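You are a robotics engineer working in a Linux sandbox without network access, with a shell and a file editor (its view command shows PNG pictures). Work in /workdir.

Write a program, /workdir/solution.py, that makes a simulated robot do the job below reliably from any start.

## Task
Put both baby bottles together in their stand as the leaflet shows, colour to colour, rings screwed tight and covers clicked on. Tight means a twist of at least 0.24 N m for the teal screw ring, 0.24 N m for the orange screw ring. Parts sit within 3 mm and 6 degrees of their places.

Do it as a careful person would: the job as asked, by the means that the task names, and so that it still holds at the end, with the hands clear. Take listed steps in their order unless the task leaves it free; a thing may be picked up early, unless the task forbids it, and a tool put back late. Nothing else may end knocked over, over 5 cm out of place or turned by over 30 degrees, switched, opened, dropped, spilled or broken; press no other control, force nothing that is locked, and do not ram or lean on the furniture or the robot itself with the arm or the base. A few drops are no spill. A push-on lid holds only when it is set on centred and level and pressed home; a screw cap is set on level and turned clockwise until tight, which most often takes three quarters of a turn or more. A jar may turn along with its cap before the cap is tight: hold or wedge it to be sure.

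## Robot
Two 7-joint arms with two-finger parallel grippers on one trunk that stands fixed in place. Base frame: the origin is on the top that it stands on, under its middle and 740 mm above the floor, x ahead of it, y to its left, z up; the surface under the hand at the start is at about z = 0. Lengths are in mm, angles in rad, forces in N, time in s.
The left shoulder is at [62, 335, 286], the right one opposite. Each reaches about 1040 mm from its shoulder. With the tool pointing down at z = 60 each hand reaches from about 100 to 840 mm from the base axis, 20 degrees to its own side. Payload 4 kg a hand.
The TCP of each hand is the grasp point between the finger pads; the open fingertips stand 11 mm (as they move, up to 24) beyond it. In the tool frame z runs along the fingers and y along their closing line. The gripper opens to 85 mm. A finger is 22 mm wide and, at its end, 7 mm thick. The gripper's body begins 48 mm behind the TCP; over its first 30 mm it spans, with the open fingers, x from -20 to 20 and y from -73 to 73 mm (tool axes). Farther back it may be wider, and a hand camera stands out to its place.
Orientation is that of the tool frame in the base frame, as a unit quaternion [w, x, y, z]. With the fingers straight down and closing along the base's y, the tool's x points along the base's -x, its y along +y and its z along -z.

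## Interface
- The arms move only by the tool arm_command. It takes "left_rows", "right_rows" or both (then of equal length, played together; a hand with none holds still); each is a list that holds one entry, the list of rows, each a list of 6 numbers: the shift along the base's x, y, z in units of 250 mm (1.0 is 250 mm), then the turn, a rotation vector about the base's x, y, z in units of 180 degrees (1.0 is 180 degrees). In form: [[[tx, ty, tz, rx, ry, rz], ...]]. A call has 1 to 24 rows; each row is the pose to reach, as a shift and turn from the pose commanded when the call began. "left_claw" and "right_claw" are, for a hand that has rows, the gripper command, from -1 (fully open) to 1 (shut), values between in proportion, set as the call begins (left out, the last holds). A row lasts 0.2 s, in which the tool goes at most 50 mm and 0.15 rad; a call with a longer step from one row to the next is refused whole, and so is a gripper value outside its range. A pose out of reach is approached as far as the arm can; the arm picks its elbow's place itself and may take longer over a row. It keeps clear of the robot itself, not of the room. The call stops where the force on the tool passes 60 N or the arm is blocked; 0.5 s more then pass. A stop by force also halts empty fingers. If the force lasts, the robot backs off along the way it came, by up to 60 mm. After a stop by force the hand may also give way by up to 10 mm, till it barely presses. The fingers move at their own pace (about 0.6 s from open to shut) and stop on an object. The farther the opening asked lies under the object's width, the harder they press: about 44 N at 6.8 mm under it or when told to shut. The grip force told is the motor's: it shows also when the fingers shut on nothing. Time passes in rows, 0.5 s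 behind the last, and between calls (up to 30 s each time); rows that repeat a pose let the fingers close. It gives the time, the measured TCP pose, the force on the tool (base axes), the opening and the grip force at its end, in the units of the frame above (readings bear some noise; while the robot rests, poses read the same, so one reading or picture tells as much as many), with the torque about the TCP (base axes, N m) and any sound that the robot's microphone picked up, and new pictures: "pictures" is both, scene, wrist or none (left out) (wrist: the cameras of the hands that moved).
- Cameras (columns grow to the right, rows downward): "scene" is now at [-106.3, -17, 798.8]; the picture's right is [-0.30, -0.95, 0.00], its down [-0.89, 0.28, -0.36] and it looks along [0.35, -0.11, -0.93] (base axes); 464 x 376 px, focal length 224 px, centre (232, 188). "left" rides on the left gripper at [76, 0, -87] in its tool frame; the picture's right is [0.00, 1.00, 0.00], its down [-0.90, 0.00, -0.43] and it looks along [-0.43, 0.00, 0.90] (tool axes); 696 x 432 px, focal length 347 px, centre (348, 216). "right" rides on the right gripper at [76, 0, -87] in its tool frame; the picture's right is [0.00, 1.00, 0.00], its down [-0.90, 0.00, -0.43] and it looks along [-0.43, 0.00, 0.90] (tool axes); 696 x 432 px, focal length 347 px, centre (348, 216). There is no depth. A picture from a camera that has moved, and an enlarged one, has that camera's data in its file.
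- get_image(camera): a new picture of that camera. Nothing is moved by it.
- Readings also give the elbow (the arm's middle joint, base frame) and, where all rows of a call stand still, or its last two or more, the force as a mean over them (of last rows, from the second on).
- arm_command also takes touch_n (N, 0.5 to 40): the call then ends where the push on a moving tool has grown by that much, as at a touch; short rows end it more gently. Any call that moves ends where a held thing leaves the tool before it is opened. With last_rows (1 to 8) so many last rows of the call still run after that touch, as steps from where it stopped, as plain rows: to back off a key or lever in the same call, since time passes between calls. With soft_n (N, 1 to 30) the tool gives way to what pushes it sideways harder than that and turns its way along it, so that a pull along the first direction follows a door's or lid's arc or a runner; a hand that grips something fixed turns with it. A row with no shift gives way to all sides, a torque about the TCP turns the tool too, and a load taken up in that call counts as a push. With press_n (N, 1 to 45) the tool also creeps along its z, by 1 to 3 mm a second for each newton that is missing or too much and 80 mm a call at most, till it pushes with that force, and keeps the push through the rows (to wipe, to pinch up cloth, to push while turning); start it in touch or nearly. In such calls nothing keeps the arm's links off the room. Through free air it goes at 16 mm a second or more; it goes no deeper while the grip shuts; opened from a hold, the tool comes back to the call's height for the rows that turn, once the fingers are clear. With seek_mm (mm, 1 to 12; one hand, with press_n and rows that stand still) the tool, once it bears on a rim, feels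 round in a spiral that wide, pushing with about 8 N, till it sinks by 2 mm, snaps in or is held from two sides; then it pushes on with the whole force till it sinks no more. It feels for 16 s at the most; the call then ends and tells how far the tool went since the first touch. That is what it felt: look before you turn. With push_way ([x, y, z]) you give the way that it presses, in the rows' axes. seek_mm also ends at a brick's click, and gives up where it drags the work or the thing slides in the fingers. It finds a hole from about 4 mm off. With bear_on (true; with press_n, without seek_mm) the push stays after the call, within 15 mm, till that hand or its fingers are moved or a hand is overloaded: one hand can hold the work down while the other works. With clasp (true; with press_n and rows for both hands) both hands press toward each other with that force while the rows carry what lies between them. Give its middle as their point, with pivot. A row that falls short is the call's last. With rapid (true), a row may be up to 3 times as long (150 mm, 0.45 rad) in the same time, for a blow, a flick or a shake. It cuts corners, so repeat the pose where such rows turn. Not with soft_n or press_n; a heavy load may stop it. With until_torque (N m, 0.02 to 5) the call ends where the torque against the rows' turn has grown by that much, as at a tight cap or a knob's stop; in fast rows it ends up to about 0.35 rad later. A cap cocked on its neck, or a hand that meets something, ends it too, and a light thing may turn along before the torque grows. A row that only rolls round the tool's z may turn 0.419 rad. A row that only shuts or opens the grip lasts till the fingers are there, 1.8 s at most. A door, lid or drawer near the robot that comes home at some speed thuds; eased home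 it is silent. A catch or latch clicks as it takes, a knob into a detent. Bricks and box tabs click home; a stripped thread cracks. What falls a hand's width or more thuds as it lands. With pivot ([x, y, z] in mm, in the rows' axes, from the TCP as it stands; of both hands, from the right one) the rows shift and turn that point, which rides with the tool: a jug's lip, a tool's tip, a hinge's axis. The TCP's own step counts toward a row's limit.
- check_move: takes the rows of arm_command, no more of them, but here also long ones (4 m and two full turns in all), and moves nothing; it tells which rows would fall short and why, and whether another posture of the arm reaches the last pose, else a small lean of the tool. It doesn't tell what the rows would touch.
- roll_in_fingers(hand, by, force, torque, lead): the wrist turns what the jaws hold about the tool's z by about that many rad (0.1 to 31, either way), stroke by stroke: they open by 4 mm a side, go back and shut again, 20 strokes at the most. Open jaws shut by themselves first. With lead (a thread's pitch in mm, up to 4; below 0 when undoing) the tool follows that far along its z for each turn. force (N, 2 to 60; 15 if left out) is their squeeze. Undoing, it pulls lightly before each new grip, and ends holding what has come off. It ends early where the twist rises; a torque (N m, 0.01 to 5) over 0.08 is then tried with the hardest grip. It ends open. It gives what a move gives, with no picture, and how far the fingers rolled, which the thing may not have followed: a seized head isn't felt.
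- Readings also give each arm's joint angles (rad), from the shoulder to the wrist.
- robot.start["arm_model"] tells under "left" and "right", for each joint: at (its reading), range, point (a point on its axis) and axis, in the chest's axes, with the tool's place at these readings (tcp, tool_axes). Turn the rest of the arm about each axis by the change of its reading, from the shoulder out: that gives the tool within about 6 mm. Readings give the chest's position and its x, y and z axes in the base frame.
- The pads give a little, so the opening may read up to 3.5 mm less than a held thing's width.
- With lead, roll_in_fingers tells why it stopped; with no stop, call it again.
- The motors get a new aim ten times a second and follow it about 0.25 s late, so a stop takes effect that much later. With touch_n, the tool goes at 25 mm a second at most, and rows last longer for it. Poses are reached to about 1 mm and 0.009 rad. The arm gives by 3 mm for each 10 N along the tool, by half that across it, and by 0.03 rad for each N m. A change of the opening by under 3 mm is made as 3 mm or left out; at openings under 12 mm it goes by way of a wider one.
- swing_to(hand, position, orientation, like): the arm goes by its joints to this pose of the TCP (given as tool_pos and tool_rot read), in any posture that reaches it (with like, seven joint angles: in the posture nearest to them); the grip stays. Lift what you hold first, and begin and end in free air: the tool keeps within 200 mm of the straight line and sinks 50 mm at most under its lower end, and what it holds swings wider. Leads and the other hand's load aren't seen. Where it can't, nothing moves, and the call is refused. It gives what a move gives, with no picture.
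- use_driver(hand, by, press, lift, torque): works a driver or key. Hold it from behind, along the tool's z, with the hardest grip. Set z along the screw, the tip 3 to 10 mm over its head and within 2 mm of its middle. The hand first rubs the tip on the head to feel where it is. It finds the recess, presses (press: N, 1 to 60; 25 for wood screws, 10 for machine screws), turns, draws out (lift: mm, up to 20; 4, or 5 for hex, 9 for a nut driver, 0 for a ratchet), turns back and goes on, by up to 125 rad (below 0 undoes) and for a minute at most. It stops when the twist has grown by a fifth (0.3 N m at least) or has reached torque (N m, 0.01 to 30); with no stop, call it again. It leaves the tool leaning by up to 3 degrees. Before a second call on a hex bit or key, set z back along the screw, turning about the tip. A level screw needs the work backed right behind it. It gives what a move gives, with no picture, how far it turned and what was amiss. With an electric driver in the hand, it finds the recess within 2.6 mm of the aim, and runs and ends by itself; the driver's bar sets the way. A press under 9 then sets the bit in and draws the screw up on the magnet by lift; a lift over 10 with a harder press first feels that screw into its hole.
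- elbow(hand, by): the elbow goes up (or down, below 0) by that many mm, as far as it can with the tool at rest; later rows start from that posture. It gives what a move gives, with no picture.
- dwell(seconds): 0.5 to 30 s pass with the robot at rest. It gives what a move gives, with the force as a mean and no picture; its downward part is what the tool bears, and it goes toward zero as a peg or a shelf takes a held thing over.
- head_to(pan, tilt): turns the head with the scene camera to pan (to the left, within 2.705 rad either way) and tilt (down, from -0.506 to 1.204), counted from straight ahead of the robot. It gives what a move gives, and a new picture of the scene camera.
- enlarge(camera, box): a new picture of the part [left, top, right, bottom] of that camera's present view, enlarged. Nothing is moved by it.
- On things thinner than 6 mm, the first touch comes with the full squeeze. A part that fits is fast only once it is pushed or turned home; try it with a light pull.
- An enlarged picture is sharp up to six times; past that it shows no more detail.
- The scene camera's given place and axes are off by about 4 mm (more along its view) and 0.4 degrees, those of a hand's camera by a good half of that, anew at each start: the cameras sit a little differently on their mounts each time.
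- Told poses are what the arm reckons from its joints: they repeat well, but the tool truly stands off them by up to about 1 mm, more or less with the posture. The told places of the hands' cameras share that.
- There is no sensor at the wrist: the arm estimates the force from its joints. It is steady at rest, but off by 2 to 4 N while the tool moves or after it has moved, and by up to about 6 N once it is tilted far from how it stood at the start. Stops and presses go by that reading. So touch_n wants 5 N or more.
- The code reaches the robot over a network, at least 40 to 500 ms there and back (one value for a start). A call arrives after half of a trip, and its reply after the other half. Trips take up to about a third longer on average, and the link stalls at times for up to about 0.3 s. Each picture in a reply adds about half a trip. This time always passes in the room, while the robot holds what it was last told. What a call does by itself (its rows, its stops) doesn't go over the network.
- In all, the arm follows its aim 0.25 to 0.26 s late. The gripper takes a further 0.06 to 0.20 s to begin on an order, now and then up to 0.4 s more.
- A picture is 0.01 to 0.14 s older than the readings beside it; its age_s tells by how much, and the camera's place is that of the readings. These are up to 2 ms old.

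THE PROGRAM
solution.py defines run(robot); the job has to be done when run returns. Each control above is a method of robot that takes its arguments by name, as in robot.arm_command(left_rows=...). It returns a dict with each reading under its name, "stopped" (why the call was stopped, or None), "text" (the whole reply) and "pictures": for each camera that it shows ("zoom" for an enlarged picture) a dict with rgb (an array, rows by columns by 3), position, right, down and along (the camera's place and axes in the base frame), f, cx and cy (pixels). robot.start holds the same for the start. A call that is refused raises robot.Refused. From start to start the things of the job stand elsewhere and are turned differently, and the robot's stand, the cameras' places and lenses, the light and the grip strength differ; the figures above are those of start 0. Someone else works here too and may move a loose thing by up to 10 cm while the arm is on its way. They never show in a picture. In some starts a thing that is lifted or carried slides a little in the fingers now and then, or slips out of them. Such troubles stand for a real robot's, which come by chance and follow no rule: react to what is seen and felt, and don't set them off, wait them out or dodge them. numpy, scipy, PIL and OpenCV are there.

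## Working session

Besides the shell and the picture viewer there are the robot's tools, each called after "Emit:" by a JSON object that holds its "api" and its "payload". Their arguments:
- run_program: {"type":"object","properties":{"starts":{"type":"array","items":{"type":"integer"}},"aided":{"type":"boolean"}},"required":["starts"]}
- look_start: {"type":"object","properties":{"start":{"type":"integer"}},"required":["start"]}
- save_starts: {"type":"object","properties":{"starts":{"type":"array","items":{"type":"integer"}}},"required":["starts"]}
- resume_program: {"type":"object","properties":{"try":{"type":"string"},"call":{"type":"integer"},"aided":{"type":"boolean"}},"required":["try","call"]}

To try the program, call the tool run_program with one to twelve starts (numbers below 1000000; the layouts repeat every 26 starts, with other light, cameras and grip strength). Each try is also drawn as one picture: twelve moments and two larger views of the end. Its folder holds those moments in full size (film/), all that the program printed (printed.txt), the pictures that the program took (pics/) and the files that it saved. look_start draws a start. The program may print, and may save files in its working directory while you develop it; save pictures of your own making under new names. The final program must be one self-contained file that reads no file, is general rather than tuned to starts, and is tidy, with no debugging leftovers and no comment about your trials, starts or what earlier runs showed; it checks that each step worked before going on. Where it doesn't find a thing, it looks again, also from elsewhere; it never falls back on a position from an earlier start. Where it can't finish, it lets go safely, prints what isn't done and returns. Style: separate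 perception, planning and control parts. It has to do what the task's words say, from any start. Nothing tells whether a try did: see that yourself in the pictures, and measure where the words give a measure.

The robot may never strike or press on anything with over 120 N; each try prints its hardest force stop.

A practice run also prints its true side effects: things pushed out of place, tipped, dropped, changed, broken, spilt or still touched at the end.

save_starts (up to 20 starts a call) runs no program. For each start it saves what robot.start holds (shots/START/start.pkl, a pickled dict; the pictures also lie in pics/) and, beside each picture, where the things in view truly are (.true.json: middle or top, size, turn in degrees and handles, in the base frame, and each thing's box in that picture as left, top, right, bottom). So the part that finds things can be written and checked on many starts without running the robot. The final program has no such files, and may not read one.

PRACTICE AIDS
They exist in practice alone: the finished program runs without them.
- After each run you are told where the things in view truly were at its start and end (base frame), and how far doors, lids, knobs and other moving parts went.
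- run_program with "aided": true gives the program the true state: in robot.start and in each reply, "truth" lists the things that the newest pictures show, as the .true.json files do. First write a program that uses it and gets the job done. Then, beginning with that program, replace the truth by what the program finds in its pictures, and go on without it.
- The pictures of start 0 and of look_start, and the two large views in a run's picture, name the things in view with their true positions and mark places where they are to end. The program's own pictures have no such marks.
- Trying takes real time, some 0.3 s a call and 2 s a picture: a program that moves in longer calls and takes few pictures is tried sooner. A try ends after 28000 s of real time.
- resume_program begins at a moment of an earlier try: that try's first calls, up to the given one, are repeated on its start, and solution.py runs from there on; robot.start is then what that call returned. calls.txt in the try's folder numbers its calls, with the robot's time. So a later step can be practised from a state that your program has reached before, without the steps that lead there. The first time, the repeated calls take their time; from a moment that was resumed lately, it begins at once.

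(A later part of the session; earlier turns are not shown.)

Emit:
{"api": "run_program", "payload": {"starts": [104,106,108,109,110,111,112,113,115,116,124,125], "aided": true}}

```text
start 104: the program ran to its end; ended at 557 s after 334 calls; force stops 0; side effects: none; picture: runs/029_start104/film.png
truly, at the start (base frame, mm): bottle stand middle [215.0, -200.0, 17.0], turned -90.0 degrees; teal star bottle middle [375.0, -69.0, 53.0], turned -165.0 degrees; vent tube middle [166.0, 222.0, 12.0], turned -155.0 degrees; bottle teat middle [138.0, 22.0, 18.0], turned 102.0 degrees; orange star bottle middle [362.0, -223.0, 53.0], turned 35.0 degrees; bottle teat middle [179.0, -70.0, 18.0], turned 166.0 degrees; teal screw ring middle [211.0, 26.0, 10.0], turned -94.0 degrees; teal bottle cover middle [409.0, 153.0, 24.0], turned 97.0 degrees; orange screw ring middle [275.0, -365.0, 10.0], turned -11.0 degrees; orange bottle cover middle [80.0, -182.0, 24.0], turned 133.0 degrees; bottle leaflet middle [539.0, -225.0, 133.0], turned -93.0 degrees; tube holder middle [275.0, 160.0, 33.0], turned 180.0 degrees
truly, at the end (base frame, mm): bottle stand middle [227.0, -224.0, 17.0], turned -87.0 degrees; teal star bottle middle [225.0, -176.0, 61.0], turned 168.0 degrees; vent tube middle [355.0, -43.0, 12.0], turned -106.0 degrees; bottle teat middle [138.0, 22.0, 18.0], turned 102.0 degrees; orange star bottle middle [236.0, -283.0, 66.0], turned 25.0 degrees; vent tube middle [225.0, -176.0, 75.0], turned -40.0 degrees; bottle teat middle [179.0, -70.0, 18.0], turned 166.0 degrees; teal screw ring middle [211.0, 26.0, 10.0], turned -94.0 degrees; teal bottle cover middle [409.0, 153.0, 24.0], turned 97.0 degrees; orange screw ring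 middle [275.0, -365.0, 10.0], turned -11.0 degrees; orange bottle cover middle [80.0, -182.0, 24.0], turned 133.0 degrees
Not done: the vent of the orange bottle, the teat of the teal bottle, the teat of the orange bottle, the ring of the teal bottle, the ring of the orange bottle, the cover of the teal bottle, the cover of the orange bottle

start 106: the program crashed; ended at 451 s after 238 calls; force stops 0; side effects: none; picture: runs/029_start106/film.png
truly, at the start (base frame, mm): bottle stand middle [521.0, -63.0, 17.0], turned 108.0 degrees; teal star bottle middle [126.0, 122.0, 53.0], turned -77.0 degrees; vent tube middle [388.0, -7.0, 12.0], turned -89.0 degrees; bottle teat middle [373.0, -72.0, 18.0], turned -142.0 degrees; orange star bottle middle [888.0, -208.0, 53.0], turned -97.0 degrees; vent tube middle [709.0, -199.0, 12.0], turned 132.0 degrees; bottle teat middle [614.0, -240.0, 18.0], turned 19.0 degrees; teal screw ring middle [232.0, -123.0, 10.0], turned -41.0 degrees; teal bottle cover middle [435.0, -223.0, 24.0], turned -60.0 degrees; orange screw ring middle [823.0, 53.0, 10.0], turned 83.0 degrees; orange bottle cover middle [682.0, 16.0, 24.0], turned 120.0 degrees; bottle leaflet middle [600.0, 200.0, 133.0], turned 1.0 degrees; tube holder middle [140.0, -25.0, 33.0], turned -90.0 degrees
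truly, at the end (base frame, mm): bottle stand middle [521.0, -63.0, 17.0], turned 108.0 degrees; teal star bottle middle [535.0, -109.0, 61.0], turned -176.0 degrees; vent tube middle [535.0, -109.0, 75.0], turned 169.0 degrees; bottle teat middle [373.0, -72.0, 18.0], turned -142.0 degrees; orange star bottle middle [507.0, -16.0, 61.0], turned -104.0 degrees; vent tube middle [508.0, -17.0, 75.0], turned 75.0 degrees; bottle teat middle [614.0, -240.0, 18.0], turned 19.0 degrees; teal screw ring middle [232.0, -123.0, 10.0], turned -41.0 degrees; teal bottle cover middle [435.0, -223.0, 24.0], turned -60.0 degrees; orange screw ring middle [823.0, 53.0, 10.0], turned 83.0 degrees; orange bottle cover middle [682.0, 16.0, 24.0], turned 120.0 degrees; bottle leaflet middle [600.0, 200.0, 133.0], turned 1.0 degrees; tube holder middle [140.0, -25.0, 33.0], turned -90.0 degrees; tube holder middle [860.0, -25.0, 33.0], turned -90.0 degrees
Traceback (most recent call last):
  File "solution.py", line 2012, in run
    Job(robot).run()
    ~~~~~~~~~~~~~~^^
  File "solution.py", line 1559, in run
    self.assemble()
    ~~~~~~~~~~~~~^^
  File "solution.py", line 1583, in assemble
    if not self.attempt(self.step, *steps[0]):
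           ~~~~~~~~~~~~^^^^^^^^^^^^^^^^^^^^^^
  File "solution.py", line 1573, in attempt
    action(*arguments)
    ~~~~~~^^^^^^^^^^^^
  File "solution.py", line 1592, in step
    part = self.bring(kind, well, part)
  File "solution.py", line 1748, in bring
    if direct and self.mount(hand, well):
                  ~~~~~~~~~~^^^^^^^^^^^^
  File "solution.py", line 1819, in mount
    if not self.eyes.set_on(self.look(hand), part):
           ~~~~~~~~~~~~~~~~^^^^^^^^^^^^^^^^^^^^^^^
  File "solution.py", line 800, in set_on
    other = locate(view, part, free, [moved(part.pose, rise * Z) for rise in (-5, 0, 7)], 8, ANY_WAY)
  File "solution.py", line 515, in locate
    rough = [match for pose in poses for match in scan(view, replace(thing, pose=pose), free, shifts)]
                                                  ~~~~^^^^^^^^^^^^^^^^^^^^^^^^^^^^^^^^^^^^^^^^^^^^^^^
  File "solution.py", line 477, in scan
    sight = in_sight(view, free, pixels)
  File "solution.py", line 469, in in_sight
    return inside & (view.read(free, pixels) > 0)
                     ~~~~~~~~~^^^^^^^^^^^^^^
  File "solution.py", line 364, in read
    grid = pixels.astype(np.float32).reshape(len(pixels), -1, 2)
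ValueError: cannot reshape array of size 0 into shape (0,newaxis,2)

start 108: the program ran to its end; ended at 1322 s after 775 calls; force stops 1, the hardest at 64 N; side effects: none; picture: runs/029_start108/film.png
truly, at the start (base frame, mm): bottle stand middle [637.0, -194.0, 17.0], turned 116.0 degrees; teal star bottle middle [359.0, 77.0, 53.0], turned 103.0 degrees; vent tube middle [445.0, -208.0, 12.0], turned 20.0 degrees; bottle teat middle [435.0, -82.0, 18.0], turned 166.0 degrees; orange star bottle middle [493.0, 90.0, 53.0], turned -128.0 degrees; vent tube middle [842.0, -84.0, 12.0], turned 98.0 degrees; bottle teat middle [712.0, 32.0, 18.0], turned -64.0 degrees; teal screw ring middle [131.0, 4.0, 10.0], turned -109.0 degrees; teal bottle cover middle [335.0, -274.0, 24.0], turned -166.0 degrees; orange screw ring middle [817.0, 131.0, 10.0], turned 59.0 degrees; orange bottle cover middle [616.0, 44.0, 24.0], turned 165.0 degrees; bottle leaflet middle [678.0, 288.0, 133.0], turned -2.0 degrees; tube holder middle [240.0, -25.0, 33.0], turned -90.0 degrees
truly, at the end (base frame, mm): bottle stand middle [641.0, -193.0, 17.0], turned 115.0 degrees; teal star bottle middle [662.0, -236.0, 61.0], turned -94.0 degrees; bottle teat middle [662.0, -237.0, 133.0], turned -69.0 degrees; orange star bottle middle [341.0, 95.0, 53.0], turned 59.0 degrees; bottle teat middle [342.0, 96.0, 126.0], turned 138.0 degrees; teal screw ring middle [662.0, -236.0, 111.0], turned -169.0 degrees; teal bottle cover middle [335.0, -274.0, 24.0], turned -166.0 degrees; orange screw ring middle [341.0, 95.0, 103.0], turned -56.0 degrees; orange bottle cover middle [616.0, 44.0, 24.0], turned 165.0 degrees
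Not done: the teat of the orange bottle, the ring of the orange bottle, the cover of the teal bottle, the cover of the orange bottle

start 109: the program crashed; ended at 296 s after 165 calls; force stops 0; side effects: none; picture: runs/029_start109/film.png
truly, at the start (base frame, mm): bottle stand middle [478.0, -176.0, 17.0], turned -88.0 degrees; teal star bottle middle [39.0, -170.0, 53.0], turned 36.0 degrees; vent tube middle [177.0, -147.0, 12.0], turned 134.0 degrees; bottle teat middle [597.0, -249.0, 18.0], turned 63.0 degrees; orange star bottle middle [675.0, -5.0, 53.0], turned 174.0 degrees; vent tube middle [668.0, -133.0, 12.0], turned 78.0 degrees; bottle teat middle [788.0, -250.0, 18.0], turned -164.0 degrees; teal screw ring middle [283.0, 80.0, 10.0], turned -11.0 degrees; teal bottle cover middle [323.0, -63.0, 24.0], turned -82.0 degrees; orange screw ring middle [677.0, 94.0, 10.0], turned -115.0 degrees; orange bottle cover middle [558.0, 21.0, 24.0], turned -56.0 degrees; bottle leaflet middle [573.0, 275.0, 133.0], turned 2.0 degrees; tube holder middle [140.0, -25.0, 33.0], turned -90.0 degrees
truly, at the end (base frame, mm): bottle stand middle [478.0, -176.0, 17.0], turned -88.0 degrees; teal star bottle middle [477.0, -129.0, 61.0], turned 68.0 degrees; vent tube middle [476.0, -129.0, 75.0], turned -11.0 degrees; bottle teat middle [597.0, -249.0, 18.0], turned 63.0 degrees; orange star bottle middle [480.0, -224.0, 61.0], turned 137.0 degrees; vent tube middle [479.0, -224.0, 75.0], turned 157.0 degrees; bottle teat middle [788.0, -250.0, 18.0], turned -164.0 degrees; teal screw ring middle [283.0, 80.0, 10.0], turned -11.0 degrees; teal bottle cover middle [323.0, -63.0, 24.0], turned -82.0 degrees; orange screw ring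 middle [677.0, 94.0, 10.0], turned -115.0 degrees; orange bottle cover middle [558.0, 21.0, 24.0], turned -56.0 degrees; tube holder middle [140.0, -25.0, 33.0], turned -90.0 degrees
Traceback (most recent call last):
  File "solution.py", line 2012, in run
    Job(robot).run()
    ~~~~~~~~~~~~~~^^
  File "solution.py", line 1559, in run
    self.assemble()
    ~~~~~~~~~~~~~^^
  File "solution.py", line 1583, in assemble
    if not self.attempt(self.step, *steps[0]):
           ~~~~~~~~~~~~^^^^^^^^^^^^^^^^^^^^^^
  File "solution.py", line 1573, in attempt
    action(*arguments)
    ~~~~~~^^^^^^^^^^^^
  File "solution.py", line 1592, in step
    part = self.bring(kind, well, part)
  File "solution.py", line 1748, in bring
    if direct and self.mount(hand, well):
                  ~~~~~~~~~~^^^^^^^^^^^^
  File "solution.py", line 1819, in mount
    if not self.eyes.set_on(self.look(hand), part):
           ~~~~~~~~~~~~~~~~^^^^^^^^^^^^^^^^^^^^^^^
  File "solution.py", line 800, in set_on
    other = locate(view, part, free, [moved(part.pose, rise * Z) for rise in (-5, 0, 7)], 8, ANY_WAY)
  File "solution.py", line 515, in locate
    rough = [match for pose in poses for match in scan(view, replace(thing, pose=pose), free, shifts)]
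                                                  ~~~~^^^^^^^^^^^^^^^^^^^^^^^^^^^^^^^^^^^^^^^^^^^^^^^
  File "solution.py", line 477, in scan
    sight = in_sight(view, free, pixels)
  File "solution.py", line 469, in in_sight
    return inside & (view.read(free, pixels) > 0)
                     ~~~~~~~~~^^^^^^^^^^^^^^
  File "solution.py", line 364, in read
    grid = pixels.astype(np.float32).reshape(len(pixels), -1, 2)
ValueError: cannot reshape array of size 0 into shape (0,newaxis,2)

start 110: the program ran to its end; ended at 375 s after 242 calls; force stops 0; side effects: none; picture: runs/029_start110/film.png
truly, at the start (base frame, mm): bottle stand middle [508.0, 135.0, 17.0], turned -23.0 degrees; teal star bottle middle [577.0, -8.0, 53.0], turned -97.0 degrees; vent tube middle [900.0, -75.0, 12.0], turned 59.0 degrees; bottle teat middle [297.0, 206.0, 18.0], turned 25.0 degrees; orange star bottle middle [355.0, 35.0, 53.0], turned -46.0 degrees; vent tube middle [37.0, -104.0, 12.0], turned 79.0 degrees; bottle teat middle [297.0, -122.0, 18.0], turned 34.0 degrees; teal screw ring middle [694.0, 186.0, 10.0], turned 176.0 degrees; teal bottle cover middle [720.0, 80.0, 24.0], turned 141.0 degrees; orange screw ring middle [494.0, -37.0, 10.0], turned -18.0 degrees; orange bottle cover middle [252.0, 98.0, 24.0], turned -79.0 degrees; bottle leaflet middle [602.0, -275.0, 133.0], turned -174.0 degrees; tube holder middle [140.0, 25.0, 33.0], turned 90.0 degrees
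truly, at the end (base frame, mm): bottle stand middle [508.0, 135.0, 17.0], turned -23.0 degrees; teal star bottle middle [465.0, 153.0, 61.0], turned -52.0 degrees; vent tube middle [900.0, -75.0, 12.0], turned 59.0 degrees; bottle teat middle [297.0, 206.0, 18.0], turned 25.0 degrees; orange star bottle middle [553.0, 116.0, 61.0], turned -48.0 degrees; vent tube middle [342.0, -20.0, 12.0], turned 129.0 degrees; bottle teat middle [297.0, -122.0, 18.0], turned 34.0 degrees; teal screw ring middle [694.0, 186.0, 10.0], turned 176.0 degrees; teal bottle cover middle [720.0, 80.0, 24.0], turned 141.0 degrees; orange screw ring middle [494.0, -37.0, 10.0], turned -18.0 degrees; orange bottle cover middle [252.0, 98.0, 24.0], turned -79.0 degrees
Not done: the vent of the teal bottle, the vent of the orange bottle, the teat of the teal bottle, the teat of the orange bottle, the ring of the teal bottle, the ring of the orange bottle, the cover of the teal bottle, the cover of the orange bottle

start 111: the program ran to its end; ended at 696 s after 352 calls; force stops 0; side effects: none; picture: runs/029_start111/film.png
truly, at the start (base frame, mm): bottle stand middle [439.0, -32.0, 17.0], turned -157.0 degrees; teal star bottle middle [789.0, 152.0, 53.0], turned -63.0 degrees; vent tube middle [997.0, 84.0, 12.0], turned -99.0 degrees; bottle teat middle [519.0, 192.0, 18.0], turned 150.0 degrees; orange star bottle middle [210.0, -71.0, 53.0], turned -1.0 degrees; vent tube middle [109.0, 184.0, 12.0], turned 15.0 degrees; bottle teat middle [619.0, 102.0, 18.0], turned 140.0 degrees; teal screw ring middle [604.0, 245.0, 10.0], turned 20.0 degrees; teal bottle cover middle [656.0, -49.0, 24.0], turned 143.0 degrees; orange screw ring middle [431.0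, 102.0, 10.0], turned 96.0 degrees; orange bottle cover middle [392.0, 215.0, 24.0], turned 117.0 degrees; bottle leaflet middle [475.0, -303.0, 133.0], turned -177.0 degrees
truly, at the end (base frame, mm): bottle stand middle [437.0, -25.0, 17.0], turned -160.0 degrees; teal star bottle middle [481.0, -8.0, 61.0], turned -48.0 degrees; vent tube middle [392.0, -42.0, 75.0], turned -167.0 degrees; bottle teat middle [519.0, 192.0, 18.0], turned 150.0 degrees; orange star bottle middle [392.0, -41.0, 61.0], turned 42.0 degrees; vent tube middle [509.0, 14.0, 113.0], turned -45.0 degrees; bottle teat middle [268.0, 121.0, 18.0], turned 113.0 degrees; teal screw ring middle [604.0, 245.0, 10.0], turned 20.0 degrees; teal bottle cover middle [656.0, -49.0, 24.0], turned 143.0 degrees; orange screw ring middle [431.0, 102.0, 10.0], turned 96.0 degrees; orange bottle cover middle [392.0, 215.0, 24.0], turned 117.0 degrees
Not done: the vent of the teal bottle, the teat of the teal bottle, the teat of the orange bottle, the ring of the teal bottle, the ring of the orange bottle, the cover of the teal bottle, the cover of the orange bottle

start 112: the program ran to its end; ended at 1221 s after 808 calls; force stops 0; side effects: none; picture: runs/029_start112/film.png
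truly, at the start (base frame, mm): bottle stand middle [537.0, 125.0, 17.0], turned 17.0 degrees; teal star bottle middle [695.0, 9.0, 53.0], turned -133.0 degrees; vent tube middle [982.0, 25.0, 12.0], turned -164.0 degrees; bottle teat middle [820.0, -127.0, 18.0], turned -142.0 degrees; orange star bottle middle [387.0, 175.0, 53.0], turned 114.0 degrees; vent tube middle [251.0, 175.0, 12.0], turned 123.0 degrees; bottle teat middle [378.0, -36.0, 18.0], turned 48.0 degrees; teal screw ring middle [484.0, -65.0, 10.0], turned 5.0 degrees; teal bottle cover middle [692.0, 127.0, 24.0], turned 108.0 degrees; orange screw ring middle [273.0, -38.0, 10.0], turned -154.0 degrees; orange bottle cover middle [288.0, 49.0, 24.0], turned -64.0 degrees; bottle leaflet middle [492.0, -283.0, 133.0], turned -171.0 degrees; tube holder middle [140.0, 25.0, 33.0], turned 90.0 degrees
truly, at the end (base frame, mm): bottle stand middle [539.0, 127.0, 17.0], turned 16.0 degrees; teal star bottle middle [493.0, 113.0, 61.0], turned 139.0 degrees; teal bottle cover middle [493.0, 113.0, 133.0], turned 133.0 degrees; orange bottle cover middle [587.0, 141.0, 133.0], turned -36.0 degrees
Both bottles are put together.

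start 113: the program ran to its end; ended at 735 s after 384 calls; force stops 0; side effects: none; picture: runs/029_start113/film.png
truly, at the start (base frame, mm): bottle stand middle [651.0, -25.0, 17.0], turned 173.0 degrees; teal star bottle middle [871.0, 36.0, 53.0], turned -136.0 degrees; vent tube middle [627.0, 174.0, 12.0], turned -7.0 degrees; bottle teat middle [694.0, 109.0, 18.0], turned -52.0 degrees; orange star bottle middle [488.0, -80.0, 53.0], turned -136.0 degrees; vent tube middle [303.0, -56.0, 12.0], turned 78.0 degrees; bottle teat middle [225.0, -141.0, 18.0], turned -113.0 degrees; teal screw ring middle [749.0, 261.0, 10.0], turned 5.0 degrees; teal bottle cover middle [786.0, 150.0, 24.0], turned 118.0 degrees; orange screw ring middle [338.0, 18.0, 10.0], turned -92.0 degrees; orange bottle cover middle [486.0, 114.0, 24.0], turned -120.0 degrees; bottle leaflet middle [704.0, -252.0, 133.0], turned -175.0 degrees; tube holder middle [240.0, 25.0, 33.0], turned 90.0 degrees
truly, at the end (base frame, mm): bottle stand middle [578.0, -65.0, 17.0], turned -154.0 degrees; teal star bottle middle [620.0, -44.0, 61.0], turned -132.0 degrees; vent tube middle [620.0, -44.0, 75.0], turned 81.0 degrees; bottle teat middle [694.0, 109.0, 18.0], turned -52.0 degrees; orange star bottle middle [534.0, -86.0, 61.0], turned -72.0 degrees; vent tube middle [534.0, -86.0, 75.0], turned 147.0 degrees; bottle teat middle [225.0, -141.0, 18.0], turned -113.0 degrees; teal screw ring middle [749.0, 261.0, 10.0], turned 5.0 degrees; teal bottle cover middle [786.0, 150.0, 24.0], turned 118.0 degrees; orange screw ring middle [338.0, 18.0, 10.0], turned -92.0 degrees; orange bottle cover middle [486.0, 114.0, 24.0], turned -120.0 degrees
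Not done: the bottle of the orange bottle, the vent of the orange bottle, the teat of the teal bottle, the teat of the orange bottle, the ring of the teal bottle, the ring of the orange bottle, the cover of the teal bottle, the cover of the orange bottle

start 115: the program ran to its end; ended at 555 s after 289 calls; force stops 0; side effects: none; picture: runs/029_start115/film.png
truly, at the start (base frame, mm): bottle stand middle [607.0, 7.0, 17.0], turned -175.0 degrees; teal star bottle middle [639.0, -132.0, 53.0], turned -97.0 degrees; vent tube middle [288.0, -206.0, 12.0], turned 45.0 degrees; bottle teat middle [453.0, 13.0, 18.0], turned -19.0 degrees; orange star bottle middle [723.0, 124.0, 53.0], turned 84.0 degrees; vent tube middle [810.0, -37.0, 12.0], turned 61.0 degrees; bottle teat middle [510.0, -200.0, 18.0], turned -2.0 degrees; teal screw ring middle [429.0, -115.0, 10.0], turned -42.0 degrees; teal bottle cover middle [356.0, 47.0, 24.0], turned 30.0 degrees; orange screw ring middle [710.0, -212.0, 10.0], turned 158.0 degrees; orange bottle cover middle [939.0, -221.0, 24.0], turned -1.0 degrees; bottle leaflet middle [699.0, 303.0, 133.0], turned 2.0 degrees; tube holder middle [240.0, -25.0, 33.0], turned -90.0 degrees
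truly, at the end (base frame, mm): bottle stand middle [607.0, 7.0, 17.0], turned -175.0 degrees; teal star bottle middle [656.0, 11.0, 61.0], turned -79.0 degrees; vent tube middle [276.0, -197.0, 12.0], turned 62.0 degrees; bottle teat middle [453.0, 13.0, 18.0], turned -19.0 degrees; orange star bottle middle [560.0, 4.0, 61.0], turned 82.0 degrees; vent tube middle [810.0, -37.0, 12.0], turned 61.0 degrees; bottle teat middle [510.0, -200.0, 18.0], turned -2.0 degrees; teal screw ring middle [429.0, -115.0, 10.0], turned -42.0 degrees; teal bottle cover middle [356.0, 47.0, 24.0], turned 30.0 degrees; orange screw ring middle [710.0, -212.0, 10.0], turned 158.0 degrees; orange bottle cover middle [939.0, -221.0, 24.0], turned -1.0 degrees
Not done: the vent of the teal bottle, the vent of the orange bottle, the teat of the teal bottle, the teat of the orange bottle, the ring of the teal bottle, the ring of the orange bottle, the cover of the teal bottle, the cover of the orange bottle

start 116: the program ran to its end; ended at 1182 s after 611 calls; force stops 0; side effects: none; picture: runs/029_start116/film.png
truly, at the start (base frame, mm): bottle stand middle [515.0, -186.0, 17.0], turned 151.0 degrees; teal star bottle middle [396.0, -47.0, 53.0], turned -44.0 degrees; vent tube middle [314.0, -120.0, 12.0], turned -177.0 degrees; bottle teat middle [499.0, 37.0, 18.0], turned 63.0 degrees; orange star bottle middle [723.0, -265.0, 53.0], turned -169.0 degrees; vent tube middle [926.0, -132.0, 12.0], turned 0.0 degrees; bottle teat middle [656.0, -79.0, 18.0], turned -165.0 degrees; teal screw ring middle [338.0, -264.0, 10.0], turned 120.0 degrees; teal bottle cover middle [361.0, 48.0, 24.0], turned -22.0 degrees; orange screw ring middle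 [755.0, -111.0, 10.0], turned 172.0 degrees; orange bottle cover middle [629.0, 37.0, 24.0], turned 107.0 degrees; bottle leaflet middle [662.0, 253.0, 133.0], turned -9.0 degrees; tube holder middle [240.0, -25.0, 33.0], turned -90.0 degrees
truly, at the end (base frame, mm): bottle stand middle [452.0, -169.0, 17.0], turned 135.0 degrees; teal star bottle middle [487.0, -203.0, 61.0], turned 168.0 degrees; vent tube middle [487.0, -204.0, 74.0], turned 9.0 degrees; bottle teat middle [487.0, -203.0, 133.0], turned -76.0 degrees; orange star bottle middle [418.0, -134.0, 61.0], turned 37.0 degrees; vent tube middle [418.0, -134.0, 74.0], turned -102.0 degrees; bottle teat middle [419.0, -134.0, 133.0], turned 64.0 degrees; teal screw ring middle [487.0, -203.0, 111.0], turned 161.0 degrees; teal bottle cover middle [487.0, -203.0, 133.0], turned -69.0 degrees; orange screw ring middle [418.0, -134.0, 111.0], turned -41.0 degrees; orange bottle cover middle [418.0, -134.0, 133.0], turned 156.0 degrees
Both bottles are put together.

start 124: the program ran to its end; ended at 382 s after 242 calls; force stops 0; side effects: none; picture: runs/029_start124/film.png
truly, at the start (base frame, mm): bottle stand middle [412.0, 206.0, 17.0], turned 115.0 degrees; teal star bottle middle [467.0, 32.0, 53.0], turned -110.0 degrees; vent tube middle [648.0, -67.0, 12.0], turned 119.0 degrees; bottle teat middle [451.0, -50.0, 18.0], turned -130.0 degrees; orange star bottle middle [592.0, 185.0, 53.0], turned 43.0 degrees; vent tube middle [246.0, -72.0, 12.0], turned 105.0 degrees; bottle teat middle [169.0, -160.0, 18.0], turned -3.0 degrees; teal screw ring middle [707.0, 76.0, 10.0], turned -168.0 degrees; teal bottle cover middle [974.0, -35.0, 24.0], turned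 131.0 degrees; orange screw ring middle [367.0, 37.0, 10.0], turned -72.0 degrees; orange bottle cover middle [110.0, 173.0, 24.0], turned 60.0 degrees; bottle leaflet middle [454.0, -277.0, 133.0], turned 173.0 degrees; tube holder middle [140.0, 25.0, 33.0], turned 90.0 degrees
truly, at the end (base frame, mm): bottle stand middle [412.0, 206.0, 17.0], turned 115.0 degrees; teal star bottle middle [432.0, 162.0, 61.0], turned -107.0 degrees; vent tube middle [648.0, -67.0, 12.0], turned 119.0 degrees; bottle teat middle [451.0, -50.0, 18.0], turned -130.0 degrees; orange star bottle middle [392.0, 249.0, 61.0], turned 73.0 degrees; vent tube middle [279.0, -78.0, 12.0], turned 133.0 degrees; bottle teat middle [169.0, -160.0, 18.0], turned -3.0 degrees; teal screw ring middle [707.0, 76.0, 10.0], turned -168.0 degrees; teal bottle cover middle [974.0, -35.0, 24.0], turned 131.0 degrees; orange screw ring middle [367.0, 37.0, 10.0], turned -72.0 degrees; orange bottle cover middle [110.0, 173.0, 24.0], turned 60.0 degrees
Not done: the vent of the teal bottle, the vent of the orange bottle, the teat of the teal bottle, the teat of the orange bottle, the ring of the teal bottle, the ring of the orange bottle, the cover of the teal bottle, the cover of the orange bottle

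start 125: the program crashed; ended at 250 s after 141 calls; force stops 0; side effects: none; picture: runs/029_start125/film.png
truly, at the start (base frame, mm): bottle stand middle [335.0, 138.0, 17.0], turned 152.0 degrees; teal star bottle middle [470.0, 191.0, 53.0], turned 50.0 degrees; vent tube middle [584.0, 526.0, 12.0], turned 63.0 degrees; bottle teat middle [385.0, 280.0, 18.0], turned 86.0 degrees; orange star bottle middle [61.0, -201.0, 53.0], turned 63.0 degrees; vent tube middle [236.0, -97.0, 12.0], turned 136.0 degrees; bottle teat middle [205.0, 341.0, 18.0], turned -146.0 degrees; teal screw ring middle [452.0, 453.0, 10.0], turned -41.0 degrees; teal bottle cover middle [468.0, 590.0, 24.0], turned 163.0 degrees; orange screw ring middle [264.0, 296.0, 10.0], turned -168.0 degrees; orange bottle cover middle [123.0, 194.0, 24.0], turned -35.0 degrees; bottle leaflet middle [558.0, -16.0, 133.0], turned -129.0 degrees; tube holder middle [590.0, 414.0, 33.0], turned 135.0 degrees
truly, at the end (base frame, mm): bottle stand middle [335.0, 138.0, 17.0], turned 152.0 degrees; teal star bottle middle [378.0, 116.0, 61.0], turned 28.0 degrees; vent tube middle [292.0, 159.0, 75.0], turned -42.0 degrees; bottle teat middle [385.0, 280.0, 18.0], turned 86.0 degrees; orange star bottle middle [292.0, 160.0, 61.0], turned -161.0 degrees; vent tube middle [378.0, 116.0, 75.0], turned 150.0 degrees; bottle teat middle [205.0, 341.0, 18.0], turned -146.0 degrees; teal screw ring middle [452.0, 453.0, 10.0], turned -41.0 degrees; teal bottle cover middle [468.0, 590.0, 24.0], turned 163.0 degrees; orange screw ring middle [264.0, 296.0, 10.0], turned -168.0 degrees; orange bottle cover middle [123.0, 194.0, 24.0], turned -35.0 degrees; bottle leaflet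 middle [558.0, -16.0, 133.0], turned -129.0 degrees; tube holder middle [81.0, -95.0, 33.0], turned 135.0 degrees
Traceback (most recent call last):
  File "solution.py", line 2012, in run
    Job(robot).run()
    ~~~~~~~~~~~~~~^^
  File "solution.py", line 1559, in run
    self.assemble()
    ~~~~~~~~~~~~~^^
  File "solution.py", line 1583, in assemble
    if not self.attempt(self.step, *steps[0]):
           ~~~~~~~~~~~~^^^^^^^^^^^^^^^^^^^^^^
  File "solution.py", line 1573, in attempt
    action(*arguments)
    ~~~~~~^^^^^^^^^^^^
  File "solution.py", line 1592, in step
    part = self.bring(kind, well, part)
  File "solution.py", line 1748, in bring
    if direct and self.mount(hand, well):
                  ~~~~~~~~~~^^^^^^^^^^^^
  File "solution.py", line 1819, in mount
    if not self.eyes.set_on(self.look(hand), part):
           ~~~~~~~~~~~~~~~~^^^^^^^^^^^^^^^^^^^^^^^
  File "solution.py", line 800, in set_on
    other = locate(view, part, free, [moved(part.pose, rise * Z) for rise in (-5, 0, 7)], 8, ANY_WAY)
  File "solution.py", line 515, in locate
    rough = [match for pose in poses for match in scan(view, replace(thing, pose=pose), free, shifts)]
                                                  ~~~~^^^^^^^^^^^^^^^^^^^^^^^^^^^^^^^^^^^^^^^^^^^^^^^
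  File "solution.py", line 477, in scan
    sight = in_sight(view, free, pixels)
  File "solution.py", line 469, in in_sight
    return inside & (view.read(free, pixels) > 0)
                     ~~~~~~~~~^^^^^^^^^^^^^^
  File "solution.py", line 364, in read
    grid = pixels.astype(np.float32).reshape(len(pixels), -1, 2)
ValueError: cannot reshape array of size 0 into shape (0,newaxis,2)
```

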